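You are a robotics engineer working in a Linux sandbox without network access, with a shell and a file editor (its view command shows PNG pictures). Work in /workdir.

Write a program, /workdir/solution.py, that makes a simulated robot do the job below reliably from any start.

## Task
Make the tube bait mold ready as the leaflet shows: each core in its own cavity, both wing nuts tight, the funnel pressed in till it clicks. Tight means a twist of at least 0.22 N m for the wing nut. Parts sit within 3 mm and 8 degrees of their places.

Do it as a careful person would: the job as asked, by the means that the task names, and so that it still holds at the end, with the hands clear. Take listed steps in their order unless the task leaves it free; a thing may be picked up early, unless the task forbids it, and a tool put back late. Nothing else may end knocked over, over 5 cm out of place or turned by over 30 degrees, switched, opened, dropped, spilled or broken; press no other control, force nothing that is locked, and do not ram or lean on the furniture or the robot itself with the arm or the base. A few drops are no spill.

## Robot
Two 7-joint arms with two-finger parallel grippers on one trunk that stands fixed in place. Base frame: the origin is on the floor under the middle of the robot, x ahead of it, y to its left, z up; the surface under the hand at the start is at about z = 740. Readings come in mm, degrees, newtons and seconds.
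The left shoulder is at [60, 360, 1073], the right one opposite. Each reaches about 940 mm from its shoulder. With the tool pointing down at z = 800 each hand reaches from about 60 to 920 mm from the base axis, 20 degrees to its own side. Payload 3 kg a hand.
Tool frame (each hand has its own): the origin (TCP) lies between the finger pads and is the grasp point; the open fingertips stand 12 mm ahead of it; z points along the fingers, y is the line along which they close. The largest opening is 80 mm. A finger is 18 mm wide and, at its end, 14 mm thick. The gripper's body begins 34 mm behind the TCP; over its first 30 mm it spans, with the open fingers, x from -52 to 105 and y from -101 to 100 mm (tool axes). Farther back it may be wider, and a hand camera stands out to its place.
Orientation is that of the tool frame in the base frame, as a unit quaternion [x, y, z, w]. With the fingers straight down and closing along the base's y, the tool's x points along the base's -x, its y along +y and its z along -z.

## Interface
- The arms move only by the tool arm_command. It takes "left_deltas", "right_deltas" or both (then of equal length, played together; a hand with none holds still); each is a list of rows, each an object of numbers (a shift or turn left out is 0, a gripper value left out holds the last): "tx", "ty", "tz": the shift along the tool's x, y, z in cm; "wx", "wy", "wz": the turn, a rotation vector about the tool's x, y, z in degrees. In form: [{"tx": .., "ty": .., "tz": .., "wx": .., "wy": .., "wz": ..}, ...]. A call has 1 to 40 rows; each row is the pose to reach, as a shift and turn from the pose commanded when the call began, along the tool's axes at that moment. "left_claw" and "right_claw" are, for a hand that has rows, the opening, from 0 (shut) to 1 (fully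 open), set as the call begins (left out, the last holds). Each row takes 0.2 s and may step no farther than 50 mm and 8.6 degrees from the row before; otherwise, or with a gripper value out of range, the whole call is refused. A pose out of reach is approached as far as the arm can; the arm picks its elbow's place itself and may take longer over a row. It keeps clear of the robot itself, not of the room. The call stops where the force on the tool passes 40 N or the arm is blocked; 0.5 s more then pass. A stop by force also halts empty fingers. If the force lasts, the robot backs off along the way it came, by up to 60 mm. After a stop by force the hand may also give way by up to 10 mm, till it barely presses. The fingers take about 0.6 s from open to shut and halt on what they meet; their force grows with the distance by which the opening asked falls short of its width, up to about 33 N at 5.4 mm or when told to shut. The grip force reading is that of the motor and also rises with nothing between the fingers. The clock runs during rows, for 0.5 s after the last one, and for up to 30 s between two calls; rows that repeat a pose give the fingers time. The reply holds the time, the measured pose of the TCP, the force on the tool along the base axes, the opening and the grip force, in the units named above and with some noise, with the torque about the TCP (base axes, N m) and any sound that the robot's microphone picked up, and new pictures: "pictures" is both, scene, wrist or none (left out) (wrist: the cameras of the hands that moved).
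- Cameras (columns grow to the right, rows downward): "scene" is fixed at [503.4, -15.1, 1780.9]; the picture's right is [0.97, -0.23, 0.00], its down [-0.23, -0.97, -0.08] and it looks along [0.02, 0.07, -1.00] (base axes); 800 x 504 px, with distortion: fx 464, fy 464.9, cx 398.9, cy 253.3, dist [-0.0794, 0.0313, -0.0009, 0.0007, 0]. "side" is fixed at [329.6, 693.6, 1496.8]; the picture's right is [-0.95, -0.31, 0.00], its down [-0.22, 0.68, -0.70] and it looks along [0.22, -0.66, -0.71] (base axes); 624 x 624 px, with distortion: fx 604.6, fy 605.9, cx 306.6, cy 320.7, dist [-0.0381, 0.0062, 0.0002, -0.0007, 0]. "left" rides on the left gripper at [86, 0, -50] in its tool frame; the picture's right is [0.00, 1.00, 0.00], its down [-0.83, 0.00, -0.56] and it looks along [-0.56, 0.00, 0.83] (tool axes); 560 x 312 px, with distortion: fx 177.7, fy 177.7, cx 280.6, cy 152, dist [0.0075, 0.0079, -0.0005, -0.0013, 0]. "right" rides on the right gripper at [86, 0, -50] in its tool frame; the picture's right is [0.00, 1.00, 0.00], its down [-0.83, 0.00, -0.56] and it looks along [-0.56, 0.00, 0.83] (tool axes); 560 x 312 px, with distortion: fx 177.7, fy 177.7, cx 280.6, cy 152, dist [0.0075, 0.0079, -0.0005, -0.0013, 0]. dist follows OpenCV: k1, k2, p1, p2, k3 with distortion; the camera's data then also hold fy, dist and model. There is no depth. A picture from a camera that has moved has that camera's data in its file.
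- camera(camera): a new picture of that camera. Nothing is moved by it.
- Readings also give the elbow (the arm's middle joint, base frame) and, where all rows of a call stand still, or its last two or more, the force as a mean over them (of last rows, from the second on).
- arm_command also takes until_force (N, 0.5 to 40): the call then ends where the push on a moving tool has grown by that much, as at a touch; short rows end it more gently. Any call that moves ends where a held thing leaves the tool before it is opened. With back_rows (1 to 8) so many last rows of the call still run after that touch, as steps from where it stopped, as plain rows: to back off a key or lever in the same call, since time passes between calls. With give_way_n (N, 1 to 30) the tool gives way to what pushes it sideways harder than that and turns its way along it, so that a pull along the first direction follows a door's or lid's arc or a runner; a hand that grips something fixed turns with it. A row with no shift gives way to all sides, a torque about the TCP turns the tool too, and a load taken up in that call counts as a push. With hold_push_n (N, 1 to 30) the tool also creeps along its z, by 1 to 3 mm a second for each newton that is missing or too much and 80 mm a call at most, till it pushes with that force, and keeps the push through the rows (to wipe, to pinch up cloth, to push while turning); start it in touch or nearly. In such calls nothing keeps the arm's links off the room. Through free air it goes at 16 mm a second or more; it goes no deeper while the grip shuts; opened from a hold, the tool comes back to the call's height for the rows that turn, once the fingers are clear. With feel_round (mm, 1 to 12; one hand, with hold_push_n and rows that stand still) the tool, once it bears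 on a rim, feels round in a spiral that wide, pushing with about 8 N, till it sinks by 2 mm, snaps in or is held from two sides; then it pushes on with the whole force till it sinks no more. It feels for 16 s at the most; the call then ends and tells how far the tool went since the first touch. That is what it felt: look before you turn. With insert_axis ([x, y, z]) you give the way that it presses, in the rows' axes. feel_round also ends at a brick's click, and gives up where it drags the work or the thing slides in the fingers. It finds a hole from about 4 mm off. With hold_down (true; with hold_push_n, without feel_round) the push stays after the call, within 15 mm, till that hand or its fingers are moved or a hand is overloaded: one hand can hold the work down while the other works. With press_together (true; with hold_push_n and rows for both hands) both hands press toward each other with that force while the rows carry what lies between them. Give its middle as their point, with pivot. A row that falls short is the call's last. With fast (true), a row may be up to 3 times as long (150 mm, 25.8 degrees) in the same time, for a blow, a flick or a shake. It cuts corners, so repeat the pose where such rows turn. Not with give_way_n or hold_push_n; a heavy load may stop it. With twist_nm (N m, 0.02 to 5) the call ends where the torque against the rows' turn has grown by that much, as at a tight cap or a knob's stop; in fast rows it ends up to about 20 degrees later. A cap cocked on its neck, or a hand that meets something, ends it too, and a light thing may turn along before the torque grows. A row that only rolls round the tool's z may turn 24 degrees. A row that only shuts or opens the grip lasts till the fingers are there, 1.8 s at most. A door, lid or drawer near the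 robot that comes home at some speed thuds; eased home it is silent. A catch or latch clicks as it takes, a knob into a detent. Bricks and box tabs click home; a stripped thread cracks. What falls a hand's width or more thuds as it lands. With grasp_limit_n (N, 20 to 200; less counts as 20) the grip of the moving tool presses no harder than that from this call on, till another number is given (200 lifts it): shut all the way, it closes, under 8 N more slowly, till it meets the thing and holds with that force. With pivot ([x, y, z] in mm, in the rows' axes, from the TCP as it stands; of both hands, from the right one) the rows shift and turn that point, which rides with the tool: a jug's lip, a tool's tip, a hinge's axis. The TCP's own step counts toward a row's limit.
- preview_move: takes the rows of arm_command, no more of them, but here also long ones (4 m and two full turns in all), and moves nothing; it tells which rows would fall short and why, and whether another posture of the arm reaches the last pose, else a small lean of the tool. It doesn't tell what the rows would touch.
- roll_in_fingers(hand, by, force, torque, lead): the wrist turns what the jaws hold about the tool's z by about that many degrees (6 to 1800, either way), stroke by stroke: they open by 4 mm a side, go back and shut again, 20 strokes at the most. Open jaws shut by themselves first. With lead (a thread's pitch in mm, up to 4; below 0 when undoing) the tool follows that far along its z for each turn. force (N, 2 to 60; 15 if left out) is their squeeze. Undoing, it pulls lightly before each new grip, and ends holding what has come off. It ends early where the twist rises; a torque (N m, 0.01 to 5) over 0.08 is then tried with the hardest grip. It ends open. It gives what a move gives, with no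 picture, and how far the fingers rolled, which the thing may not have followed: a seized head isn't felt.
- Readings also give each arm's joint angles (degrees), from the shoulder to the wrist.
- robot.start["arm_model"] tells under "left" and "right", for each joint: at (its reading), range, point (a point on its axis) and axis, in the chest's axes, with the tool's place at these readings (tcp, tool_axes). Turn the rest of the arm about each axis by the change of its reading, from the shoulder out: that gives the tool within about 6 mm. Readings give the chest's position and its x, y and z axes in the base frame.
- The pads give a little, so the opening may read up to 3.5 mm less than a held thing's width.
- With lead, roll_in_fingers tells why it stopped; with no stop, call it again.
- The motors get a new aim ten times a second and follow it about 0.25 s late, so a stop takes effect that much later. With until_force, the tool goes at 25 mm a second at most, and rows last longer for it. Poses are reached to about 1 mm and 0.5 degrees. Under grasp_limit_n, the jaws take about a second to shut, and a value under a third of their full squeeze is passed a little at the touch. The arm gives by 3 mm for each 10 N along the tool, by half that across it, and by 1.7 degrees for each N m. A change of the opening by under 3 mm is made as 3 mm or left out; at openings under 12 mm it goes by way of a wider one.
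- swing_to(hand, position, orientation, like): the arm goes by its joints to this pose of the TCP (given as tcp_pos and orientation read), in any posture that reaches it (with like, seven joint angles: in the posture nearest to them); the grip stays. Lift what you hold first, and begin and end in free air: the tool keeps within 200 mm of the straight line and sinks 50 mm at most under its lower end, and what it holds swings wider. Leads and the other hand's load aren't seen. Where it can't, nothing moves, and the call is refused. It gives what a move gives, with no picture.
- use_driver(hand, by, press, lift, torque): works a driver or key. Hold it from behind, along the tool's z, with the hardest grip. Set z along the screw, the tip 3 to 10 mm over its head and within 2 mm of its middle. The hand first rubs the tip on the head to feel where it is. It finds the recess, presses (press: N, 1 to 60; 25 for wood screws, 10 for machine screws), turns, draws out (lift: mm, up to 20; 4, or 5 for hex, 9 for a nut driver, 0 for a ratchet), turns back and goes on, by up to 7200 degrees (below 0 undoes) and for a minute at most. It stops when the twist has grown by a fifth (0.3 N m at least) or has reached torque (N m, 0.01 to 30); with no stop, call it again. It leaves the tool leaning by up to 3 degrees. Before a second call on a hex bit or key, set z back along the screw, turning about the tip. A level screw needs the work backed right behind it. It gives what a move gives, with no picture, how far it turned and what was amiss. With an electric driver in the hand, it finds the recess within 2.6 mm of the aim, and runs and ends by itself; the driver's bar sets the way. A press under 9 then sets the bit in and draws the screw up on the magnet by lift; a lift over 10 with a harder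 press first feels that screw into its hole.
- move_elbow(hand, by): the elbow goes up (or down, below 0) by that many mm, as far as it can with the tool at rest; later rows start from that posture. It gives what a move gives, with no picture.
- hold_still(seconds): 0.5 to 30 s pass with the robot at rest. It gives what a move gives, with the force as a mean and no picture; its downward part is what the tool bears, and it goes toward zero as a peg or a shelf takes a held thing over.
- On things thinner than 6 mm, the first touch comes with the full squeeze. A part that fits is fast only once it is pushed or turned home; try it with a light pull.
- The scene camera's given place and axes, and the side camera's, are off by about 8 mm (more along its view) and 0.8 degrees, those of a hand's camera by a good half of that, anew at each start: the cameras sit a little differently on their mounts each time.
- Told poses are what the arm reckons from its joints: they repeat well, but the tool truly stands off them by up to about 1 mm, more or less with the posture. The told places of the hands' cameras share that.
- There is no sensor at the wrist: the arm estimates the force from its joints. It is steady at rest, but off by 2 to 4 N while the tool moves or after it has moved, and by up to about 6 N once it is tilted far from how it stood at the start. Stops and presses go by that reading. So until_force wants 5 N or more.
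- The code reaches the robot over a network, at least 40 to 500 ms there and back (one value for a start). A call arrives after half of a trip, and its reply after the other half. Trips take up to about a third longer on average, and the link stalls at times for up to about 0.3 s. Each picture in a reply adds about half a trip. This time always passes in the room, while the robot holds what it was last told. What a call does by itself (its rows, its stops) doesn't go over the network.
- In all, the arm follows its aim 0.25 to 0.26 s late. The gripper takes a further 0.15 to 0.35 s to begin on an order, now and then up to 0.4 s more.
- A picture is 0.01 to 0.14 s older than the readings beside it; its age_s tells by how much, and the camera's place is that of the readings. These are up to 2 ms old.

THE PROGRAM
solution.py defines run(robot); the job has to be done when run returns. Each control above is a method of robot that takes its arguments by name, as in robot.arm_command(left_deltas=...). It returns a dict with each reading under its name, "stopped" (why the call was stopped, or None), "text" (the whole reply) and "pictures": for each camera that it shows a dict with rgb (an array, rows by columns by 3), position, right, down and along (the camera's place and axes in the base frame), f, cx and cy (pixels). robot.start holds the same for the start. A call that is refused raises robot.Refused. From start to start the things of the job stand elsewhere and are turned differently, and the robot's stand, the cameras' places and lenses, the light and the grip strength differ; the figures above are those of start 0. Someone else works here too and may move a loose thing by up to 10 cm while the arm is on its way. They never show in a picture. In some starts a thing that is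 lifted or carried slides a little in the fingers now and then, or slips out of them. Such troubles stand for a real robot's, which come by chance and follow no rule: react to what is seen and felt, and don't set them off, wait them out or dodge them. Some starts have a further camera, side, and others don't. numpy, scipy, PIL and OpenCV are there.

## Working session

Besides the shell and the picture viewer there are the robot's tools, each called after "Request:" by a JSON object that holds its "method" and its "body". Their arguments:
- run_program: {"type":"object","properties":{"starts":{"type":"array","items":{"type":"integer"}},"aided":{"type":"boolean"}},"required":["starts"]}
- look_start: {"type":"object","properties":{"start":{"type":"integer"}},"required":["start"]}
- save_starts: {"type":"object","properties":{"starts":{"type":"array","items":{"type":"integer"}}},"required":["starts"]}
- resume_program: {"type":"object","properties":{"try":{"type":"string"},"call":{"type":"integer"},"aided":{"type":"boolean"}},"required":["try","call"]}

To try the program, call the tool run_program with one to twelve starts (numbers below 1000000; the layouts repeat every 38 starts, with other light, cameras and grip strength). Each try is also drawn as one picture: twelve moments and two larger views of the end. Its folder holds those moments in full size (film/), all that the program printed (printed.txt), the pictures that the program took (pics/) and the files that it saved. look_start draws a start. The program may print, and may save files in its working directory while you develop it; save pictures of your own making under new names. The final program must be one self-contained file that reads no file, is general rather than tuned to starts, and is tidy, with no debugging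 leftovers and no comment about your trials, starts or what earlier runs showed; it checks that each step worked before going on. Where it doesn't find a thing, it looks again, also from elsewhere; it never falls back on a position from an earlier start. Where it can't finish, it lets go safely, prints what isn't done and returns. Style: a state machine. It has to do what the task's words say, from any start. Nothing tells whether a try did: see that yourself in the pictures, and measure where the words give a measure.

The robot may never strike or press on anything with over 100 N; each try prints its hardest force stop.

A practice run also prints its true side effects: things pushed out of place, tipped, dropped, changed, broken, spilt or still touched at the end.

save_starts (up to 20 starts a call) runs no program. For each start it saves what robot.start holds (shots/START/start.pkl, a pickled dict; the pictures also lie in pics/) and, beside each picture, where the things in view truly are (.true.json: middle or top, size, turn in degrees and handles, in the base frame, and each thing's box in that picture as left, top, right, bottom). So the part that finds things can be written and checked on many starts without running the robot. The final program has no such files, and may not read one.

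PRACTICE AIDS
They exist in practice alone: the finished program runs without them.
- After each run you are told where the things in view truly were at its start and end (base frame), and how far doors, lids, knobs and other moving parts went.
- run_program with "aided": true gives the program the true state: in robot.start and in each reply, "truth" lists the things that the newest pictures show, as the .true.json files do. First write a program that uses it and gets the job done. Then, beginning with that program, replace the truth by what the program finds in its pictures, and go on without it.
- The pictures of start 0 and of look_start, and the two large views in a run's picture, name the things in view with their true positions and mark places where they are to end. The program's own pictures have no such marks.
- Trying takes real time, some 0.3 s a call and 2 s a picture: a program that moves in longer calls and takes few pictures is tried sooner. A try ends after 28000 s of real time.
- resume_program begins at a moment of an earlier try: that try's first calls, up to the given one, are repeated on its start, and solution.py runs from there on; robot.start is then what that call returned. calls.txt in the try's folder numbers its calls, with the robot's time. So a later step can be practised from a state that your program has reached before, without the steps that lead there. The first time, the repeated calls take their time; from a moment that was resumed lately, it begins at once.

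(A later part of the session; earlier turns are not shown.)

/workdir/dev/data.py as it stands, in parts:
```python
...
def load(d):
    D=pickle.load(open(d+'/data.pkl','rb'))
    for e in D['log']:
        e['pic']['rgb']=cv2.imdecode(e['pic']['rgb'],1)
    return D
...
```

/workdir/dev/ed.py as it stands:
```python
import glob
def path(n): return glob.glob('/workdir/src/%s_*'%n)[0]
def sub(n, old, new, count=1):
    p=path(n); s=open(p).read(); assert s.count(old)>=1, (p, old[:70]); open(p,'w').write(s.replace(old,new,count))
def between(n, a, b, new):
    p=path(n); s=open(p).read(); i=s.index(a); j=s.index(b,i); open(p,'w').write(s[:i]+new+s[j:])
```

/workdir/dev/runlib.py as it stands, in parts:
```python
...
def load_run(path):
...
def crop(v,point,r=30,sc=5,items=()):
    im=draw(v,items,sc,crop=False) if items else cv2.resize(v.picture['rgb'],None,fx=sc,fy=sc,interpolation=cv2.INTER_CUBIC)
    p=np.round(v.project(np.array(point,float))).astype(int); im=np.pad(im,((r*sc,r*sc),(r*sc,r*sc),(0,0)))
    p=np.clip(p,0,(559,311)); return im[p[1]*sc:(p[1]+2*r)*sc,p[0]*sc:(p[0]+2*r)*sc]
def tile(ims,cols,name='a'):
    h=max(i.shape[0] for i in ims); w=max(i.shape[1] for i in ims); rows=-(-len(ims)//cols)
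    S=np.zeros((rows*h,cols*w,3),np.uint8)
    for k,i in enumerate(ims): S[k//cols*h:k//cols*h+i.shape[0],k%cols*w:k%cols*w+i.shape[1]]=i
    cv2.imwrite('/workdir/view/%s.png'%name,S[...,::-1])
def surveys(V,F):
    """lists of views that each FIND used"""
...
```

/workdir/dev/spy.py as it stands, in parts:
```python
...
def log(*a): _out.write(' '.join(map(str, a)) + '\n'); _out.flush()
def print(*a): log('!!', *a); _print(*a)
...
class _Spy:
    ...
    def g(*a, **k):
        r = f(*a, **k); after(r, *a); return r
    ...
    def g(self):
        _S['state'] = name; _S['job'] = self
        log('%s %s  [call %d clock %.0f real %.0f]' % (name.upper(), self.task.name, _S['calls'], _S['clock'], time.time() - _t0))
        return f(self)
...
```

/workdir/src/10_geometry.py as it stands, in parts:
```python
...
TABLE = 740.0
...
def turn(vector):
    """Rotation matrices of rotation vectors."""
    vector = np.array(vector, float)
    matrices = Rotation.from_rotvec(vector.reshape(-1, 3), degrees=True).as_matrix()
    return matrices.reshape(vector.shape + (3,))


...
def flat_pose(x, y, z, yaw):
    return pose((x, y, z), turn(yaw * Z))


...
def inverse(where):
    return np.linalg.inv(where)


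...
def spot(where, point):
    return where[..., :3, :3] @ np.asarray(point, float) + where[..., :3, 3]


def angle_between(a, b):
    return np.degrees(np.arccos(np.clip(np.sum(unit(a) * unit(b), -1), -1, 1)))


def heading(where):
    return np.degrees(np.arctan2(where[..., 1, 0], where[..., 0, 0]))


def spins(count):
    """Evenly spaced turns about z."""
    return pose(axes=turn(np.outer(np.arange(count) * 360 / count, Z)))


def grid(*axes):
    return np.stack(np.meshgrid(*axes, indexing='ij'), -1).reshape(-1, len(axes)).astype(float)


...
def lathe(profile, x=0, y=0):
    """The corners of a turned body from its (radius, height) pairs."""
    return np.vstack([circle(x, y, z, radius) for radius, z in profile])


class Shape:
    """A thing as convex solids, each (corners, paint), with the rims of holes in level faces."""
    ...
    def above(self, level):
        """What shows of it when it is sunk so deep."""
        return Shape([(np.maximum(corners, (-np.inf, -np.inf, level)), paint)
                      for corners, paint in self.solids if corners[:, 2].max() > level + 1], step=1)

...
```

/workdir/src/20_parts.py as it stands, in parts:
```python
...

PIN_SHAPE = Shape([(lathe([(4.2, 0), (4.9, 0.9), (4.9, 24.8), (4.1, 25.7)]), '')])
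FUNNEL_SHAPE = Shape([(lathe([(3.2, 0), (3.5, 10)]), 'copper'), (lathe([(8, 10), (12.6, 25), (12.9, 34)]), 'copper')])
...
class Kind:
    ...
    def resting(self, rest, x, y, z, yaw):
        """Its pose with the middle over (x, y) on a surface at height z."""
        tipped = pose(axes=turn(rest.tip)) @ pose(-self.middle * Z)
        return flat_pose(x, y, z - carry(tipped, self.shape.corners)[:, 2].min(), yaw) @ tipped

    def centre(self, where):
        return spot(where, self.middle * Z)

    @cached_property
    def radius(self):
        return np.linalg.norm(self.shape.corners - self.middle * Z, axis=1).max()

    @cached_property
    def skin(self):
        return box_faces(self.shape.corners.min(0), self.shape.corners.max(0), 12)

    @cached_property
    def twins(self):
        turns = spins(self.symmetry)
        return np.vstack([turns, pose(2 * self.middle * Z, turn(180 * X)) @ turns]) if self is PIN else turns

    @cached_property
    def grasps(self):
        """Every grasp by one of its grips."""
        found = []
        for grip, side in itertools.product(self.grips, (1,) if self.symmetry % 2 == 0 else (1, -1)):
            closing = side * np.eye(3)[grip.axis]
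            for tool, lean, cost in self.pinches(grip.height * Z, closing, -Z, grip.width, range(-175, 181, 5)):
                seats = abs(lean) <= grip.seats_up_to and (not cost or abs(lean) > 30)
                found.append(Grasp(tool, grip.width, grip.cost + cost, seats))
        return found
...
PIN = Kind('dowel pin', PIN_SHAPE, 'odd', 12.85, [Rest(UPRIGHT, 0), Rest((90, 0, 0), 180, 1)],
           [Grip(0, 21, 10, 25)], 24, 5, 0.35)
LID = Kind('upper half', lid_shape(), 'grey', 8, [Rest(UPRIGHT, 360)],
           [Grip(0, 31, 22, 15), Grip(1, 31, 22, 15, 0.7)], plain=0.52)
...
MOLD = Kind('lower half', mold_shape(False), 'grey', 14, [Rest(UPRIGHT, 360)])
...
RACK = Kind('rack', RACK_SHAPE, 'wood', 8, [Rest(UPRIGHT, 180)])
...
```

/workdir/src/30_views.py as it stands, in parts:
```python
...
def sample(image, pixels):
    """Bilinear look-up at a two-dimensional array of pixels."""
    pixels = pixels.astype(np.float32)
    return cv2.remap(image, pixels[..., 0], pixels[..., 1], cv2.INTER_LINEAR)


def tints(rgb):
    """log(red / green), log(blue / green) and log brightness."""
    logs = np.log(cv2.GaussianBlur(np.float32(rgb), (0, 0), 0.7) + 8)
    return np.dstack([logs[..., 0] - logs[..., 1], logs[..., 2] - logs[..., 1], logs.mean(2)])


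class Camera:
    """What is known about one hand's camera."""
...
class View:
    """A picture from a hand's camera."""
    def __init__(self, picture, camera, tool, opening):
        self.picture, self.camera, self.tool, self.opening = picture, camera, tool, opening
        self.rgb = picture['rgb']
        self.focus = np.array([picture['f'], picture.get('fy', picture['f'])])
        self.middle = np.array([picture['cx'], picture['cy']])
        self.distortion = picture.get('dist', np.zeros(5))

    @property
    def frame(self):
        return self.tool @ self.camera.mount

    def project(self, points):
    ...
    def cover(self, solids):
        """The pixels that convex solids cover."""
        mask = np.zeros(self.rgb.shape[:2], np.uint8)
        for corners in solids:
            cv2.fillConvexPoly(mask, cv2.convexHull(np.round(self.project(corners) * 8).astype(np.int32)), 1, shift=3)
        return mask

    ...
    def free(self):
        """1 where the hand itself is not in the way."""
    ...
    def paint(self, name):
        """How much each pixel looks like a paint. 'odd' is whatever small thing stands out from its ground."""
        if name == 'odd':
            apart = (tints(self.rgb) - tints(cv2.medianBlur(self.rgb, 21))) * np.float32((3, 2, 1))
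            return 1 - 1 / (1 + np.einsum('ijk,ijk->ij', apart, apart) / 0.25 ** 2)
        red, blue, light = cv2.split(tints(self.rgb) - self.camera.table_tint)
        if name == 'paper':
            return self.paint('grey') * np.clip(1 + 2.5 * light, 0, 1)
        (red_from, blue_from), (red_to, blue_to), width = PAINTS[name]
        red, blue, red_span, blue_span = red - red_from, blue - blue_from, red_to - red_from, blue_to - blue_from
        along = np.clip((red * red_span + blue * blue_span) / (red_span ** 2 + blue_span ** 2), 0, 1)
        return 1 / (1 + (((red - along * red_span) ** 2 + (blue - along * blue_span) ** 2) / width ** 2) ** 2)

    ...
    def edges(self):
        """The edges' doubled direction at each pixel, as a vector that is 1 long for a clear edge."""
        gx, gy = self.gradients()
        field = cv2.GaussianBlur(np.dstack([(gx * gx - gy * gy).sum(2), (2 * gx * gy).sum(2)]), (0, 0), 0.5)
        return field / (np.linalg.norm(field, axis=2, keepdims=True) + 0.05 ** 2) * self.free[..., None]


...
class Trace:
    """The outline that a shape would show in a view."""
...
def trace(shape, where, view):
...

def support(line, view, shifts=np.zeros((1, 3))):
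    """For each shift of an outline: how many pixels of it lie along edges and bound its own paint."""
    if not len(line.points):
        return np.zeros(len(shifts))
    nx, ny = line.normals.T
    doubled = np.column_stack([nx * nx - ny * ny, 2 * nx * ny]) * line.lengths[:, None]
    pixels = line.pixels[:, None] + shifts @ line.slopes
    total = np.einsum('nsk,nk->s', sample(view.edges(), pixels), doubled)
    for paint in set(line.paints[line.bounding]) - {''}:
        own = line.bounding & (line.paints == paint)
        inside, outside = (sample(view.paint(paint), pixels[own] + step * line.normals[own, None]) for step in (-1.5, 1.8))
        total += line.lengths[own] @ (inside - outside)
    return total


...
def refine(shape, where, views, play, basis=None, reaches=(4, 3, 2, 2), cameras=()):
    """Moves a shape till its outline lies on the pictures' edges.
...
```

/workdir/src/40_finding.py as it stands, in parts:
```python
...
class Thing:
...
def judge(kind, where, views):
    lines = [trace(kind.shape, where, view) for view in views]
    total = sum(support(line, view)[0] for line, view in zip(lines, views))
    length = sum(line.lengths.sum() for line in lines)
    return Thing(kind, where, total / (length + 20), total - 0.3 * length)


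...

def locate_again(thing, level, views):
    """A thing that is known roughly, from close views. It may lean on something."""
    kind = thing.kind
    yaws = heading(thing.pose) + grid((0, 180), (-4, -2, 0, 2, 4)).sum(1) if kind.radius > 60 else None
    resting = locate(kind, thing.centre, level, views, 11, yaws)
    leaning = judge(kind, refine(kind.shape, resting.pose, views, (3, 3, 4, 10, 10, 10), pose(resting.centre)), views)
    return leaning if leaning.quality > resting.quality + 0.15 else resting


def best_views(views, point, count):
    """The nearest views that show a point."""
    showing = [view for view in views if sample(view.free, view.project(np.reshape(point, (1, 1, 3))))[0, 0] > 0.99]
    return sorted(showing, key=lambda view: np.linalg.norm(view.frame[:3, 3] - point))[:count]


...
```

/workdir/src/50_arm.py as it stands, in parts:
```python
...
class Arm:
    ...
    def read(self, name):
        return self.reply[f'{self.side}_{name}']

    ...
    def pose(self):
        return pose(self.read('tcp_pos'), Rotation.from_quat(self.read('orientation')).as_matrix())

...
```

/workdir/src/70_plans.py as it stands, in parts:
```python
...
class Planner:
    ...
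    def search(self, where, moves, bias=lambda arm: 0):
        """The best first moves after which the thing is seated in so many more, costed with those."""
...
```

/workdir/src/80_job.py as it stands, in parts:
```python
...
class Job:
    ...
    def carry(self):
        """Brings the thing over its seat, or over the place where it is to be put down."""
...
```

View /workdir/view/a.png

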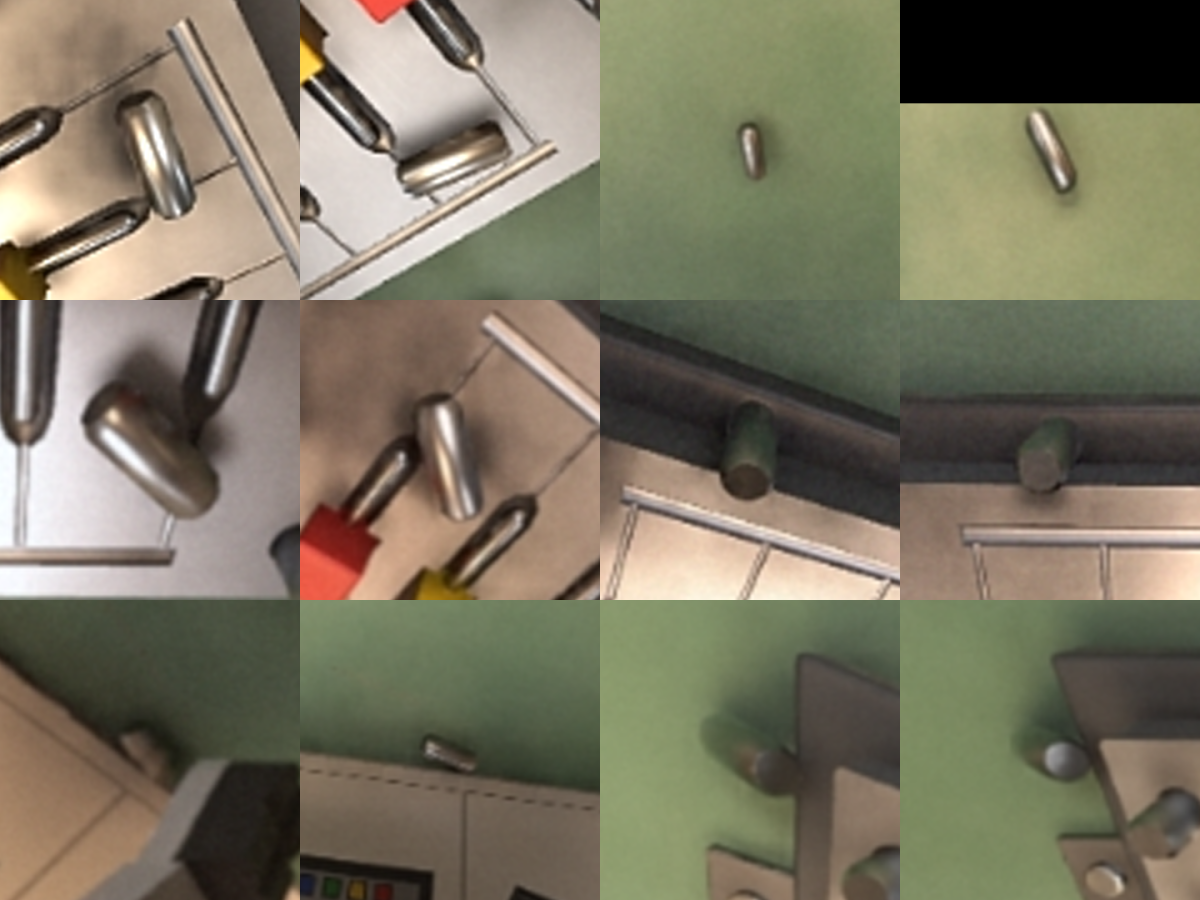

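```bash
cd /workdir && cat > dev/slips.py <<'EOF'
import sys,glob,re,ast
for b in sys.argv[1:]:
  for d in sorted(glob.glob('/workdir/runs/%s_start*'%b),key=lambda d:int(d.split('start')[1])):
    try: L=open(d+'/out.txt').read().splitlines()
    except Exception: continue
    n=sum(l.startswith('CARRY') for l in L)
    print(d.split('/')[-1],'carries',n)
    for i,l in enumerate(L):
        if 'has slipped' in l:
            j=max(k for k in range(i) if L[k].startswith('CARRY'))
            pl=[x for x in L[:j] if x.startswith('   plan')][-1]
            pos=lambda x: re.search(r'(\[[-\d., ]+\]) F',x).group(1)
            print('    ',l[3:22],'pick',pos(L[j-1]),'| calls',[(x.split()[2],pos(x),'STOP' if 'left the' in x or 'stopped' in x else '') for x in L[j+1:i] if x.startswith('      c')], 'seats' in pl)
EOF
python3 dev/slips.py 019 020 021 | cut -c1-260
```

```text
019_start0 carries 1
019_start1 carries 0
019_start2 carries 0
019_start3 carries 1
019_start4 carries 1
019_start5 carries 1
019_start6 carries 0
019_start7 carries 1
020_start1 carries 13
020_start2 carries 16
     red core: it has sl pick [611.7, 316.9, 765.0] | calls [('22', '[640.0, 72.6, 801.4]', ''), ('2', '[639.9, 72.9, 801.4]', 'STOP')] True
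020_start3 carries 21Traceback (most recent call last):
  File "/workdir/dev/slips.py", line 13, in <module>
    print('    ',l[3:22],'pick',pos(L[j-1]),'| calls',[(x.split()[2],pos(x),'STOP' if 'left the' in x or 'stopped' in x else '') for x in L[j+1:i] if x.startswith('      c')], 'seats' in pl)
                                ~~~^^^^^^^^
  File "/workdir/dev/slips.py", line 12, in <lambda>
    pos=lambda x: re.search(r'(\[[-\d., ]+\]) F',x).group(1)
                  ^^^^^^^^^^^^^^^^^^^^^^^^^^^^^^^^^^^^^^^
AttributeError: 'NoneType' object has no attribute 'group'
```

```bash
cd /workdir && python3 - <<'EOF'
s=open('dev/slips.py').read()
s=s.replace("pos(L[j-1])","pos([x for x in L[:j] if x.startswith('      c')][-1])")
s=s.replace("'seats' in pl)","'seats' in pl, next((x[9:60] for x in L[i:] if x.startswith('   found '+l[3:].split(':')[0].replace('first ','').replace('second ',''))),''))")
open('dev/slips.py','w').write(s)
EOF
python3 dev/slips.py 020 021 | cut -c1-260; grep -h "cal left" runs/02[01]_*/out.txt | cut -c1-50 | head -20
```

```text
020_start1 carries 13
020_start2 carries 16
     red core: it has sl pick [611.7, 316.9, 765.0] | calls [('22', '[640.0, 72.6, 801.4]', ''), ('2', '[639.9, 72.9, 801.4]', 'STOP')] True 
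020_start3 carries 21
     second wing nut: it pick [481.4, -391.3, 800.8] | calls [('12', '[503.8, -279.7, 768.1]', '')] False wing nut q0.96 [ 511.7 -452.   747.7] yaw -18 tilt 
020_start4 carries 17
020_start5 carries 12
020_start6 carries 16
020_start7 carries 14
020_start8 carries 13
021_start9 carries 16
021_start10 carries 14
     green core: it has  pick [700.5, 363.3, 765.4] | calls [('24', '[700.3, 363.0, 824.7]', 'STOP')] True green core q0.93 [683.  366.  751.7] yaw 77 tilt 0 
     blue core: it has s pick [521.1, 228.8, 769.7] | calls [('18', '[520.9, 229.0, 817.5]', 'STOP')] False blue core q0.99 [522.9 254.6 748.2] yaw -152 tilt 9
021_start11 carries 29
021_start12 carries 17
021_start13 carries 25
     red core: it has sl pick [540.1, 151.0, 766.0] | calls [('0', '[540.2, 151.3, 765.9]', ''), ('24', '[539.6, 151.3, 809.6]', 'STOP')] True red core q0.87 [541.2 160.6 751.7] yaw 2 tilt 0 | o
     yellow core: it has pick [809.1, 32.9, 759.4] | calls [('0', '[809.2, 32.2, 759.3]', ''), ('24', '[628.3, 101.0, 820.8]', 'STOP')] False yellow core q0.77 [588.5 130.3 748.3] yaw -20 tilt 
     yellow core: it has pick [604.6, 118.5, 755.5] | calls [('24', '[564.6, 137.3, 803.5]', 'STOP')] False yellow core q0.92 [583.6 117.5 762.7] yaw -30 tilt 
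021_start14 carries 20
021_start15 carries 22
     green core: it has  pick [677.1, 11.3, 794.1] | calls [('9', '[657.8, -12.3, 818.8]', 'STOP')] True green core q1.02 [683.4  37.9 777.3] yaw 39 tilt 90
     first dowel pin: it pick [548.8, 165.2, 753.2] | calls [('24', '[552.2, 167.7, 802.4]', 'STOP')] False dowel pin q0.69 [ 834.4 -189.9  753.2] yaw -0 tilt 
021_start16 carries 12
021_start17 carries 16
     yellow core: it has pick [540.9, 140.4, 765.6] | calls [('24', '[595.0, 59.6, 831.5]', 'STOP')] True yellow core q0.93 [523.2  46.5 748.4] yaw 46 tilt 9
   cal left [719.9 -70.1 740.8] -89.94 [ 4.2  0.  
   cal left [670.1  30.2 739.9] -89.95 [ 0.3  0.1 
   cal left [620.1 -69.9 739.1] -89.94 [-2.6  3.9 
   cal left [720.3 -19.  741.8] -90.07 [ 8.1  5.8 
   cal left [619.8  81.6 739.8] -89.82 [-9.   0.1 
   cal left [570.   30.3 739.9] -89.95 [ 2.5  2.8 
   cal left [620.  -19.5 739.6] -90.00 [-2.  -0.3 
   cal left [620.  -19.6 739.7] -89.95 [ 0.5 -1.2 
   cal left [670.6 130.  741.9] -89.95 [-2.3 -3.2 
   cal left [720.1 -19.9 740.9] -89.97 [-4.7  1.8 
   cal left [620.1  30.1 739.3] -89.97 [-0.2 -1.2 
   cal left [669.4 -20.5 742.8] -90.16 [-2.2  5.8 
   cal left [619.8  30.3 739. ] -89.94 [-1.  -0.9 
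   cal left [670.  -20.  741.1] -89.99 [-0.4  0.4 
   cal left [569.9 -20.1 739.9] -90.04 [ 3.  -0.1 
   cal left [670.1 -19.  740.1] -89.97 [ 3.4 -2.8 
   cal left [719.6 -70.2 739.6] -89.94 [ 4.1 -1.8 
```

```bash
cd /workdir
cat > dev/pinset.py <<'EOF'
exec(open('/workdir/dev/runlib.py').read())
# collects all pin fits with their views
out=[]
for d in sorted(glob.glob('/workdir/runs/02[01]_start*')):
    V,F=load_run(d)
    for e in F:
        if e['kind']!='dowel pin' or not e['views']: continue
        vs=[V[n] for n in e['views']]; c=PIN.centre(e['pose'])
        T=[u for v in vs for u in v.truth if u['name']=='dowel pin']
        u=min(T,key=lambda u:math.dist(u['centre'],c)) if T else None
        off=math.dist(u['centre'],c) if u else 999
        P=[dict(pic=dict(v.picture,rgb=cv2.imencode('.png',v.rgb)[1]),told=v.camera.told_mount,err=v.camera.mount_error,tint=v.camera.table_tint,tool=v.tool,opening=v.opening) for v in vs]
        out.append(dict(run=d.split('/')[-1],fit=e['fit'].split()[0],state=e['state'],pose=e['pose'],q=e['q'],off=off,u=u,views=P,ns=e['views']))
    del V
pickle.dump(out,open('/workdir/dev/pinset.pkl','wb'))
import collections
G=collections.defaultdict(list)
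for e in out: G[e['fit'],e['off']<4,abs(e['pose'][2,2])>.7].append(e['q'])
for k in sorted(G): print(k,len(G[k]),np.percentile(G[k],[0,10,50,90,100]))
EOF
time python3 dev/pinset.py; ls -la dev/pinset.pkl
```

```text
('again', False, np.False_) 4 [0.16 0.2  0.34 0.48 0.53]
('again', True, np.False_) 24 [0.39 0.43 0.49 0.56 0.57]
('again', True, np.True_) 41 [0.45 0.55 0.71 0.76 0.78]
('found', False, np.False_) 28 [0.3  0.31 0.37 0.42 0.44]
('found', True, np.False_) 19 [0.38 0.41 0.44 0.53 0.56]
('found', True, np.True_) 125 [0.44 0.57 0.66 0.72 0.79]
('held', True, np.True_) 28 [0.1  0.27 0.47 0.64 0.68]
('judge', True, np.False_) 19 [0.2  0.36 0.46 0.56 0.58]
('judge', True, np.True_) 41 [0.42 0.54 0.66 0.74 0.75]
('sighted', False, np.True_) 40 [0.13 0.16 0.21 0.46 0.51]
('sighted', True, np.True_) 67 [0.26 0.46 0.59 0.76 0.81]
-rw-r--r-- 1 agent agent 218020925 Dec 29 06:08 dev/pinset.pkl
real	0m27.460s
user	0m25.873s
sys	0m1.187s
```

```bash
cd /workdir && cat > dev/pinlib.py <<'EOF'
exec(open('/workdir/dev/runlib.py').read())
D=pickle.load(open('/workdir/dev/pinset.pkl','rb'))
def views_of(e):
    out=[]
    for p in e['views']:
        c=Camera.__new__(Camera); c.told_mount=p['told']; c.mount_error=p['err']; c.table_tint=p['tint']
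        out.append(View(dict(p['pic'],rgb=cv2.imdecode(p['pic']['rgb'],1)),c,p['tool'],p['opening']))
    return out
SHOW=PIN.shape.above(11)
EOF
cat > dev/p1.py <<'EOF'
exec(open('/workdir/dev/pinlib.py').read())
ims=[]
for e in D:
    if (e['fit']=='sighted' and (e['off']>4 and e['q']>.3 or e['off']<4 and e['q']<.42)) or (e['fit']=='again' and e['off']>4):
        print(len(ims),e['run'],e['fit'],e['state'],'q%.2f off %.0f'%(e['q'],e['off']),e['ns'],e['pose'][:3,3])
        v=views_of(e)[0]; ims.append(crop(v,PIN.centre(e['pose']),25,4,[(SHOW if e['fit']=='sighted' else PIN.shape,e['pose'])]))
tile(ims,6)
EOF
python3 dev/p1.py
```

```text
0 020_start3 sighted review q0.32 off 1 [114, 115] [650.03  -1.67 757.59]
1 021_start10 sighted find q0.46 off 44 [170, 171, 172] [700.86 197.8  758.92]
2 021_start10 sighted find q0.47 off 44 [260, 261, 262] [701.04 197.55 758.37]
3 021_start10 sighted find q0.49 off 44 [282, 283, 284] [700.44 197.9  758.19]
4 021_start10 sighted review q0.33 off 44 [287, 288] [700.53 197.88 758.51]
5 021_start11 sighted review q0.26 off 1 [189, 190] [749.75  47.58 758.04]
6 021_start11 sighted review q0.34 off 2 [189, 190] [750.41 -88.21 758.63]
7 021_start13 again inspect q0.30 off 141 [272, 273] [ 736.59 -356.35  744.92]
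8 021_start14 sighted find q0.51 off 49 [135, 136, 137] [649.99  98.34 754.74]
9 021_start14 again inspect q0.16 off 81 [176, 177] [ 544.95 -153.24  744.89]
10 021_start14 sighted review q0.32 off 49 [216, 217] [649.77  98.12 755.34]
11 021_start14 sighted find q0.48 off 50 [248, 249, 250] [649.65  98.25 754.45]
12 021_start16 again inspect q0.53 off 6 [188, 189] [759.64   6.29 744.85]
13 021_start17 again inspect q0.39 off 78 [172, 173] [707.82  21.77 774.93]
14 021_start9 sighted check q0.29 off 0 [182] [ 750.09 -137.84  756.71]
```

View /workdir/view/a.png

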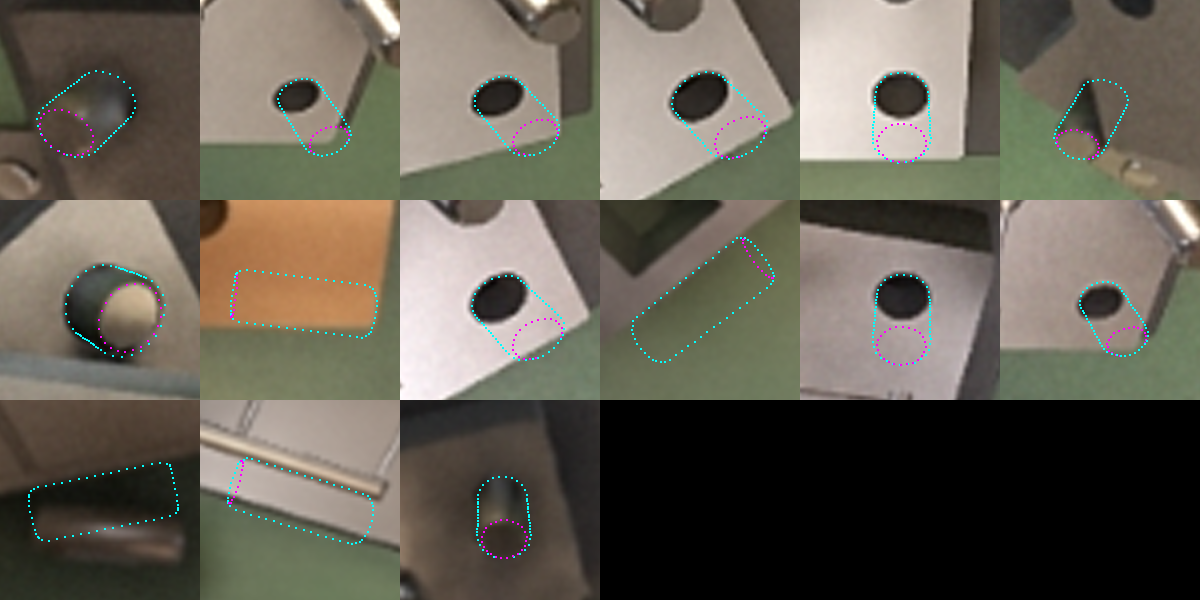

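```bash
cd /workdir && cat > dev/p2.py <<'EOF'
exec(open('/workdir/dev/pinlib.py').read())
import collections
def through(shape,where,solids,views):
    total=length=0
    for view in views:
        line=trace(shape,where,view)
        if not len(line.points): continue
        covered=sample(cv2.erode(view.cover(solids),np.ones((3,3),np.uint8)),line.pixels[None])[0]>0
        line=Trace(*(f[covered] for f in vars(line).values()))
        total+=support(line,view)[0]; length+=line.lengths.sum()
    return total/(length+3),length
molds={}
R=[]
for e in D:
    if e['fit']!='sighted': continue
    if e['run'] not in molds:
        L=[l for l in open('/workdir/runs/%s/out.txt'%e['run']) if l.startswith('   cal ')]
        import re
        molds[e['run']]={l.split()[1]:flat_pose(*map(float,re.search(r'\[(.*?)\]',l).group(1).split()),float(l.split(']')[1].split()[0])) for l in L}
    vs=views_of(e)
    res=[through(MOLD.shape,m,[carry(e['pose'],SHOW.corners)],vs)+(judge(MOLD,m,vs).quality,) for m in molds[e['run']].values()]
    t,l,_=max(res,key=lambda r:r[2])
    R.append((e['off']<4,round(e['q'],2),round(float(t),2),round(l),e['run'],e['state']))
for ok in (True,False):
    A=np.array([r[1:4] for r in R if r[0]==ok]); print(ok,len(A)); print(np.percentile(A,[0,5,50,95,100],axis=0).T); print(np.sort(A[:,0]-A[:,1]*.5).round(2))
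print([r for r in R if r[0] and r[2]>.25]); print([r for r in R if not r[0] and r[2]<.5])
EOF
python3 dev/p2.py
```

```text
True 67
[[ 0.26  0.37  0.59  0.77  0.81]
 [-0.33 -0.29 -0.08  0.13  0.35]
 [13.   14.   38.   64.4  71.  ]]
[0.2  0.32 0.32 0.43 0.43 0.44 0.46 0.5  0.5  0.5  0.52 0.52 0.53 0.54 0.55 0.56 0.57 0.57 0.57 0.57 0.58 0.58 0.58 0.6  0.6  0.6  0.6  0.6  0.6  0.6  0.6  0.61 0.61 0.62 0.62 0.62 0.62 0.62 0.62
 0.62 0.63 0.64 0.64 0.66 0.66 0.66 0.66 0.66 0.68 0.68 0.68 0.69 0.7  0.71 0.72 0.74 0.76 0.78 0.8  0.81 0.82 0.82 0.83 0.85 0.86 0.89 0.92]
False 40
[[ 0.13  0.15  0.21  0.48  0.51]
 [ 0.54  0.66  0.83  0.92  0.94]
 [29.   39.5  63.5  91.05 96.  ]]
[-0.27 -0.26 -0.25 -0.25 -0.25 -0.24 -0.24 -0.23 -0.23 -0.22 -0.22 -0.22 -0.21 -0.21 -0.21 -0.21 -0.2  -0.2  -0.2  -0.2  -0.2  -0.2  -0.2  -0.2  -0.19 -0.19 -0.19 -0.18 -0.17 -0.14 -0.12 -0.12 -0.11
 -0.06 -0.04  0.    0.04  0.04  0.06  0.06]
[(True, np.float64(0.77), 0.35, 56, '021_start15', 'review')]
[]
```

```bash
cd /workdir && cat > dev/p3.py <<'EOF'
exec(open('/workdir/dev/pinlib.py').read())
import collections
S=[(e,views_of(e)) for e in D if e['fit'] in('again','judge','found') and (abs(e['pose'][2,2])<.7 or hash(e['run']+str(e['ns']))%3==0)]
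old=View.paint.__wrapped__
def mk(win,sig,w=(3,2,1)):
    @lru_cache(12)
    def paint(self,name):
        if name!='odd': return old(self,name)
        k=21 if not win else 2*int(np.clip(win/(self.frame[2,3]-TABLE),8,30))+1
        apart = (tints(self.rgb) - tints(cv2.medianBlur(self.rgb, k))) * np.float32(w)
        return 1 - 1 / (1 + np.einsum('ijk,ijk->ij', apart, apart) / sig ** 2)
    return paint
def ev(tag,shape,paint):
    View.paint=paint; k=replace(PIN,shape=shape); G=collections.defaultdict(list)
    for e,vs in S:
        w=refine(shape,e['pose'],vs,(1,1,.3,.1,.1,3),pose(PIN.centre(e['pose'])),(2,2))
        G[('T' if e['off']<4 else 'F')+('up' if abs(e['pose'][2,2])>.7 else 'ly')+('far' if e['fit']=='found' else 'near')].append(judge(k,w,vs).quality)
    print(tag,' | '.join('%s %s'%(g,np.percentile(G[g],[0,50] if g[0]=='T' else [50,100])) for g in sorted(G)))
print(PIN_SHAPE.paints[:3])
sh=lambda prof,p='': Shape([(lathe(prof),p)])
P0=[(4.2, 0), (4.9, 0.9), (4.9, 24.8), (4.1, 25.7)]
ev('base',sh(P0),mk(0,.25))
for win in (0,3000,4500):
  for sig in (.18,.25,.35):
    ev('odd %d %.2f'%(win,sig),sh(P0,'odd'),mk(win,sig))
for r in (4.6,4.75,5): ev('r%.2f'%r,sh([(r-.7,0),(r,.9),(r,24.8),(r-.8,25.7)],'odd'),mk(3000,.25))
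ev('round',sh([(3.6,0),(4.5,.7),(4.9,2),(4.9,23.7),(4.5,25),(3.6,25.7)],'odd'),mk(3000,.25))
EOF
python3 dev/p3.py
```

```text
['' '' '']
base Flyfar [0.34 0.44] | Flynear [0.35 0.53] | Tlyfar [0.4  0.48] | Tlynear [0.2  0.47] | Tupfar [0.51 0.65] | Tupnear [0.45 0.64]
odd 0 0.18 Flyfar [0.51 0.72] | Flynear [0.41 0.67] | Tlyfar [0.53 0.7 ] | Tlynear [0.35 0.73] | Tupfar [0.72 1.14] | Tupnear [0.74 1.01]
odd 0 0.25 Flyfar [0.49 0.68] | Flynear [0.4  0.66] | Tlyfar [0.53 0.71] | Tlynear [0.35 0.72] | Tupfar [0.72 1.11] | Tupnear [0.7  0.98]
odd 0 0.35 Flyfar [0.48 0.7 ] | Flynear [0.39 0.65] | Tlyfar [0.51 0.7 ] | Tlynear [0.34 0.7 ] | Tupfar [0.69 1.06] | Tupnear [0.64 0.93]
odd 3000 0.18 Flyfar [0.5  0.61] | Flynear [0.47 0.7 ] | Tlyfar [0.54 0.7 ] | Tlynear [0.36 0.69] | Tupfar [0.74 1.12] | Tupnear [0.69 1.04]
odd 3000 0.25 Flyfar [0.49 0.66] | Flynear [0.47 0.71] | Tlyfar [0.56 0.71] | Tlynear [0.37 0.71] | Tupfar [0.74 1.12] | Tupnear [0.7  1.06]
odd 3000 0.35 Flyfar [0.49 0.69] | Flynear [0.45 0.7 ] | Tlyfar [0.55 0.69] | Tlynear [0.37 0.7 ] | Tupfar [0.72 1.08] | Tupnear [0.67 1.03]
odd 4500 0.18 Flyfar [0.49 0.57] | Flynear [0.44 0.7 ] | Tlyfar [0.51 0.68] | Tlynear [0.36 0.69] | Tupfar [0.76 1.1 ] | Tupnear [0.66 1.04]
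odd 4500 0.25 Flyfar [0.49 0.62] | Flynear [0.46 0.71] | Tlyfar [0.53 0.7 ] | Tlynear [0.37 0.71] | Tupfar [0.76 1.11] | Tupnear [0.68 1.06]
odd 4500 0.35 Flyfar [0.5  0.66] | Flynear [0.45 0.7 ] | Tlyfar [0.54 0.69] | Tlynear [0.37 0.7 ] | Tupfar [0.75 1.07] | Tupnear [0.66 1.03]
r4.60 Flyfar [0.51 0.63] | Flynear [0.48 0.71] | Tlyfar [0.57 0.71] | Tlynear [0.34 0.74] | Tupfar [0.73 1.12] | Tupnear [0.69 1.03]
r4.75 Flyfar [0.5  0.65] | Flynear [0.47 0.71] | Tlyfar [0.57 0.71] | Tlynear [0.36 0.73] | Tupfar [0.74 1.12] | Tupnear [0.7  1.05]
r5.00 Flyfar [0.5  0.66] | Flynear [0.45 0.71] | Tlyfar [0.56 0.7 ] | Tlynear [0.38 0.7 ] | Tupfar [0.72 1.12] | Tupnear [0.69 1.06]
round Flyfar [0.54 0.73] | Flynear [0.53 0.71] | Tlyfar [0.62 0.83] | Tlynear [0.42 0.79] | Tupfar [0.8  1.27] | Tupnear [0.78 1.15]
```

```bash
cd /workdir && cat > dev/p4.py <<'EOF'
exec(open('/workdir/dev/pinlib.py').read())
sh=lambda prof,p='': Shape([(lathe(prof),p)])
shape=sh([(3.6,0),(4.5,.7),(4.9,2),(4.9,23.7),(4.5,25),(3.6,25.7)],'odd'); k=replace(PIN,shape=shape)
R=[]
for e in D:
    if e['fit'] in('again','judge','found') and abs(e['pose'][2,2])<.7:
        vs=views_of(e); w=refine(shape,e['pose'],vs,(1,1,.3,.1,.1,3),pose(PIN.centre(e['pose'])),(2,2))
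        R.append((e['off']<4,judge(k,w,vs).quality,e,vs,w))
T=sorted([r for r in R if r[0]],key=lambda r:r[1]); Fa=sorted([r for r in R if not r[0]],key=lambda r:-r[1])
ims=[]
for r in T[:6]+[r for r in T if r[2]['fit']=='judge'][-6:]+Fa[:12]:
    print(len(ims),r[0],'%.2f'%r[1],r[2]['run'],r[2]['fit'],'off %.0f'%r[2]['off'],r[2]['ns'])
    ims.append(crop(r[3][0],PIN.centre(r[4]),25,4,[(shape,r[4])]))
tile(ims,6)
EOF
python3 dev/p4.py
```

```text
0 True 0.40 021_start12 judge off 1 [150]
1 True 0.52 021_start9 judge off 3 [177]
2 True 0.59 021_start14 again off 3 [157, 158]
3 True 0.60 021_start16 found off 1 [88, 87, 84]
4 True 0.61 021_start14 judge off 1 [196]
5 True 0.62 021_start16 again off 0 [206, 207]
6 True 0.80 021_start14 judge off 2 [208]
7 True 0.85 021_start9 judge off 1 [171]
8 True 0.89 021_start16 judge off 1 [127]
9 True 0.98 021_start14 judge off 1 [199]
10 True 1.09 021_start14 judge off 1 [205]
11 True 1.14 021_start16 judge off 0 [133]
12 False 0.80 021_start17 found off 282 [239, 240, 248]
13 False 0.75 021_start13 found off 174 [331, 319, 322]
14 False 0.74 021_start10 found off 303 [210, 209, 211]
15 False 0.69 021_start12 found off 354 [212, 213, 226]
16 False 0.67 021_start13 found off 312 [357, 354, 358]
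17 False 0.67 021_start12 found off 132 [185, 183, 178]
18 False 0.66 021_start16 again off 6 [188, 189]
19 False 0.61 021_start17 found off 255 [222]
20 False 0.60 021_start17 found off 10 [266, 268, 258]
21 False 0.60 021_start13 found off 173 [385, 376, 375]
22 False 0.60 021_start14 found off 231 [7, 6, 8]
23 False 0.59 021_start17 found off 143 [187, 188, 185]
```

View /workdir/view/a.png

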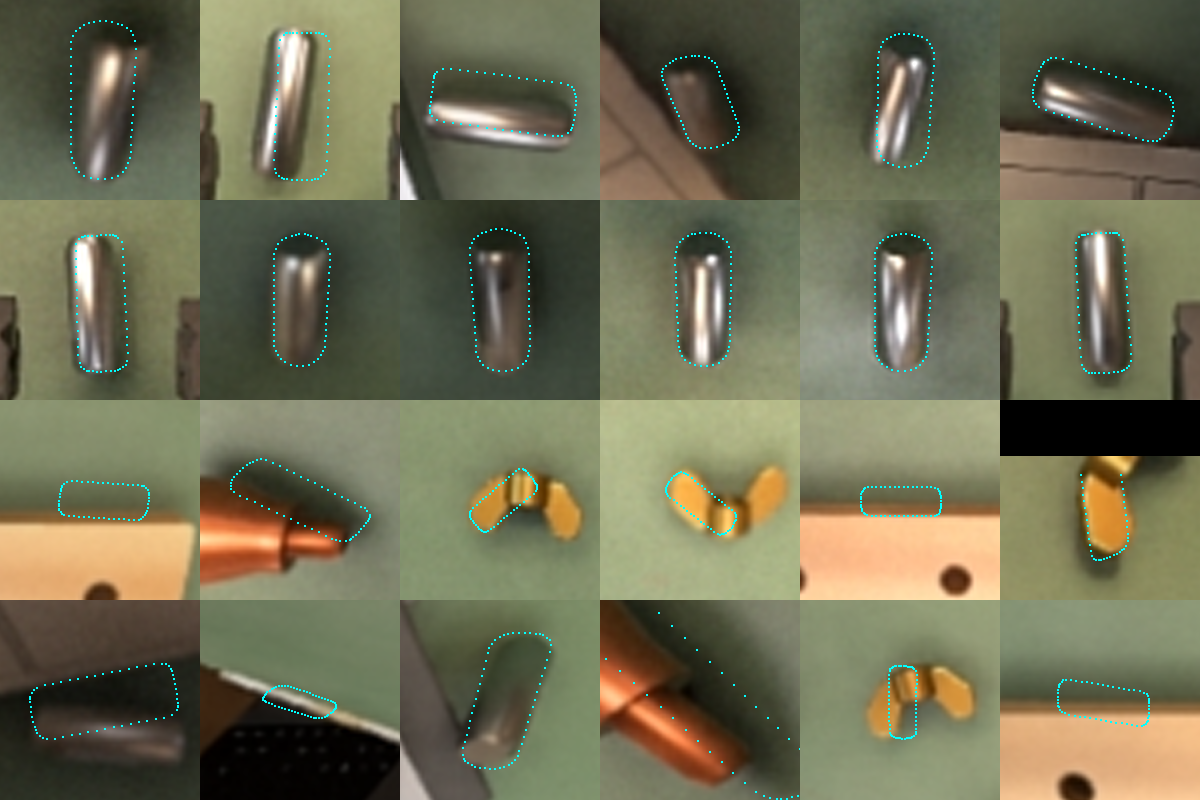

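```bash
cd /workdir && cp -r src src_021 && cat > /tmp/e1.py <<'EOF'
exec(open('/workdir/dev/ed.py').read())
# ---- parts
sub(20,"PIN_SHAPE = Shape([(lathe([(4.2, 0), (4.9, 0.9), (4.9, 24.8), (4.1, 25.7)]), '')])",
       "PIN_SHAPE = Shape([(lathe([(3.8, 0), (4.6, 0.7), (4.9, 2), (4.9, 23.7), (4.6, 25), (3.8, 25.7)]), 'odd')])")
sub(20,'''    @cached_property
    def skin(self):''','''    @cached_property
    def blob(self):
        """The paint by which it stands out, and the middle of what has that paint."""
        corners = np.vstack([corners for corners, paint in self.shape.solids if paint])
        return max(paint for _, paint in self.shape.solids), (corners.min(0) + corners.max(0)) / 2

    @cached_property
    def attitudes(self):
        """Turns that cover, some 20 degrees apart, all the ways in which it may lie or lean."""
        tilts = range(0, {LID: 41, PIN: 101}.get(self, 181), 20)
        tips = [tilt * spin[:3, 0] for tilt in tilts for spin in spins(max(1, round(18 * math.sin(math.radians(tilt)))))]
        return [turn(tip) @ turn(yaw * Z) for tip in tips for yaw in np.arange(0, 360 / self.symmetry, 20)]

    @cached_property
    def skin(self):''')
# ---- views
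sub(30,'''        self.distortion = picture.get('dist', np.zeros(5))
''','''        self.distortion = picture.get('dist', np.zeros(5))
        self.fresh = np.float32(1)
''')
sub(30,'''    @lru_cache(12)
    def paint(self, name):''','''    def besides(self, things):
        """This view with the outlines and painted parts of known things blanked, as they tell of nothing else."""
        known = self.cover([solid for thing in things for solid, (_, paint) in zip(thing.solids, thing.kind.shape.solids) if paint
                            and thing.kind is not RACK])
        for thing in things:
            line = trace(thing.kind.shape, thing.pose, self)
            along = line.normals[:, ::-1] * (1, -1) * line.lengths[:, None] / 2
            cv2.polylines(known, np.round(np.stack([line.pixels - along, line.pixels + along], 1)).astype(np.int32), False, 1)
        other = copy.copy(self)
        other.fresh = 1 - cv2.dilate(known, np.ones((4, 4), np.uint8)).astype(np.float32)
        return other

    @lru_cache(12)
    def paint(self, name):''')
sub(30,'''            apart = (tints(self.rgb) - tints(cv2.medianBlur(self.rgb, 21))) * np.float32((3, 2, 1))
            return 1 - 1 / (1 + np.einsum('ijk,ijk->ij', apart, apart) / 0.25 ** 2)''',
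'''            ground = cv2.medianBlur(self.rgb, 2 * int(np.clip(3000 / (self.frame[2, 3] - TABLE), 8, 30)) + 1)
            apart = (tints(self.rgb) - tints(ground)) * np.float32((3, 2, 1))
            return self.fresh * (1 - 1 / (1 + np.einsum('ijk,ijk->ij', apart, apart) / 0.25 ** 2))''')
sub(30,"+ 0.05 ** 2) * self.free[..., None]","+ 0.05 ** 2) * (self.free * self.fresh)[..., None]")
sub(30,'''def support(line, view, shifts=np.zeros((1, 3))):
    """For each shift of an outline: how many pixels of it lie along edges and bound its own paint."""''',
'''def support(line, view, shifts=np.zeros((1, 3))):
    """For each shift of an outline, whole or point by point: how many pixels lie along edges and bound its own paint."""''')
# ---- finding
sub(40,'''def locate_again(thing, level, views):''','''def blob_middle(kind, place, views):
    """The point over a place at which the views agree on a patch of a kind's paint."""
    reach = 40 if kind is LID else 14
    points = grid(*[np.arange(-reach, reach + 1, 2) + middle for middle in place[:2]], np.arange(4, 6 * 16, 2) + TABLE)
    total = np.zeros(len(points))
    for view in views:
        blur = 6 * view.focus[0] / math.dist(view.frame[:3, 3], points.mean(0))
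        patches = cv2.GaussianBlur(view.paint(kind.blob[0]) * view.free, (0, 0), blur)
        total += np.log(0.1 + sample(patches, view.project(points.reshape(-1, 46, 3))).ravel())
    return points[total.argmax()]


def locate_leaning(kind, place, views):
    """The pose near a place, in any attitude, that the views bear out best."""
    rng = np.random.default_rng(0)

    def improved(where, spread):
        pivot = spot(where, kind.blob[1])
        shifts, turns = rng.normal(0, spread, (2, 250, 3)) * np.array([2.5, 6])[:, None, None]
        scores = 0
        for view in views:
            line = trace(kind.shape, where, view)
            moves = shifts + np.cross(np.radians(turns), line.points[:, None] - pivot)
            scores = scores + support(line, view, moves)[:len(shifts)] - 0.3 * line.lengths.sum() + np.zeros(len(shifts))
        best = scores.argmax()
        return scores[best], pose(pivot + shifts[best], turn(turns[best])) @ pose(-pivot) @ where

    guesses = pose(blob_middle(kind, place, views), kind.attitudes) @ pose(-kind.blob[1])
    for spread, count in (1, 60), (0.6, 20), (0.3, 8):
        ranked = sorted((improved(where, spread) for where in guesses), key=lambda guess: -guess[0])
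        guesses = [where for _, where in ranked[:count]]
    found = [judge(kind, refine(kind.shape, where, views, (3, 3, 3, 8, 8, 8), pose(kind.centre(where))), views) for where in guesses]
    return max(found, key=lambda thing: thing.score)


def locate_again(thing, level, views):''')
sub(30,"    if not len(line.points):\n        return np.zeros(len(shifts))","    if not len(line.points):\n        return np.zeros(shifts.shape[-2])")
sub(40,"scores = scores + support(line, view, moves)[:len(shifts)] - 0.3 * line.lengths.sum() + np.zeros(len(shifts))","scores = scores + support(line, view, moves) - 0.3 * line.lengths.sum()")
EOF
python3 /tmp/e1.py && cat > dev/p5.py <<'EOF'
exec(open('/workdir/dev/runlib.py').read())
ims=[]
for s,kind,name,pick in ((9,LID,'upper mold half',-1),(15,LID,'upper mold half',-1),(15,LID,'upper mold half',-3),(10,PIN,'dowel pin',-1),(13,PIN,'dowel pin',-1),(14,PIN,'dowel pin',-1),(17,PIN,'dowel pin',-1)):
    V,F=load_run('/workdir/runs/021_start%d'%s); S=surveys(V,F)[pick]
    mold=Thing(MOLD,[e['pose'] for e in F if e['kind']=='lower half'][-1])
    U=[u for v in S for u in v.truth if u['name']==name]
    u=[u for u in U if abs(abs(spot(inverse(mold.pose),u['centre'])[0])-68)>2 or kind is LID][-1]; c=np.array(u['centre'])
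    vs=best_views(S,c,3)
    if kind is PIN: vs=[v.besides([mold]) for v in vs]
    t0=time.time(); b=blob_middle(kind,c+(4,-5,0),vs); t=locate_leaning(kind,c+(4,-5,0),vs)
    m=spot(t.pose,(0,0,23 if kind is LID else 13))
    print(s,kind.name,'blob',b-c,'q%.2f'%t.quality,'off',m-c,'tilt %.0f true'%angle_between(t.pose[:3,2],Z),u['tilt'],'yaw',heading(t.pose).round(),u['yaw'],'%.1fs'%(time.time()-t0),len(kind.attitudes))
    r=40 if kind is PIN else 100
    ims+=[cv2.resize(crop(v,c,r,4,[(kind.shape,t.pose)]),(300,300),interpolation=cv2.INTER_AREA) for v in vs[:2]]
tile(ims,4)
EOF
python3 dev/p5.py
```

```text
9 upper half blob [-8. 35. 17.] q0.22 off [-7.33 41.56  5.27] tilt 12 true 20 yaw -179.0 -145.0 6.9s 342
15 upper half blob [-2. -1.  9.] q0.89 off [0.19 0.72 1.09] tilt 20 true 20 yaw -49.0 -49.0 8.2s 342
15 upper half blob [ 0. -1.  9.] q0.91 off [0.05 0.79 0.8 ] tilt 20 true 20 yaw -49.0 -49.0 7.5s 342
10 dowel pin blob [-2. -3. -3.] q1.01 off [ 0.69 -1.03  0.76] tilt 84 true 90 yaw -8.0 170.0 0.8s 71
13 dowel pin blob [-6.  1. -1.] q0.77 off [-0.58 -0.19  2.13] tilt 90 true 90 yaw -42.0 -41.0 0.7s 71
14 dowel pin blob [10.  9. 67.] q0.31 off [ 9.74 11.1  67.15] tilt 56 true 0 yaw 1.0 -10.0 0.8s 71
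17 dowel pin blob [ 2. -5.  6.] q0.70 off [ 0.49 -1.63  3.35] tilt 44 true 132 yaw 8.0 159.0 0.7s 71
```

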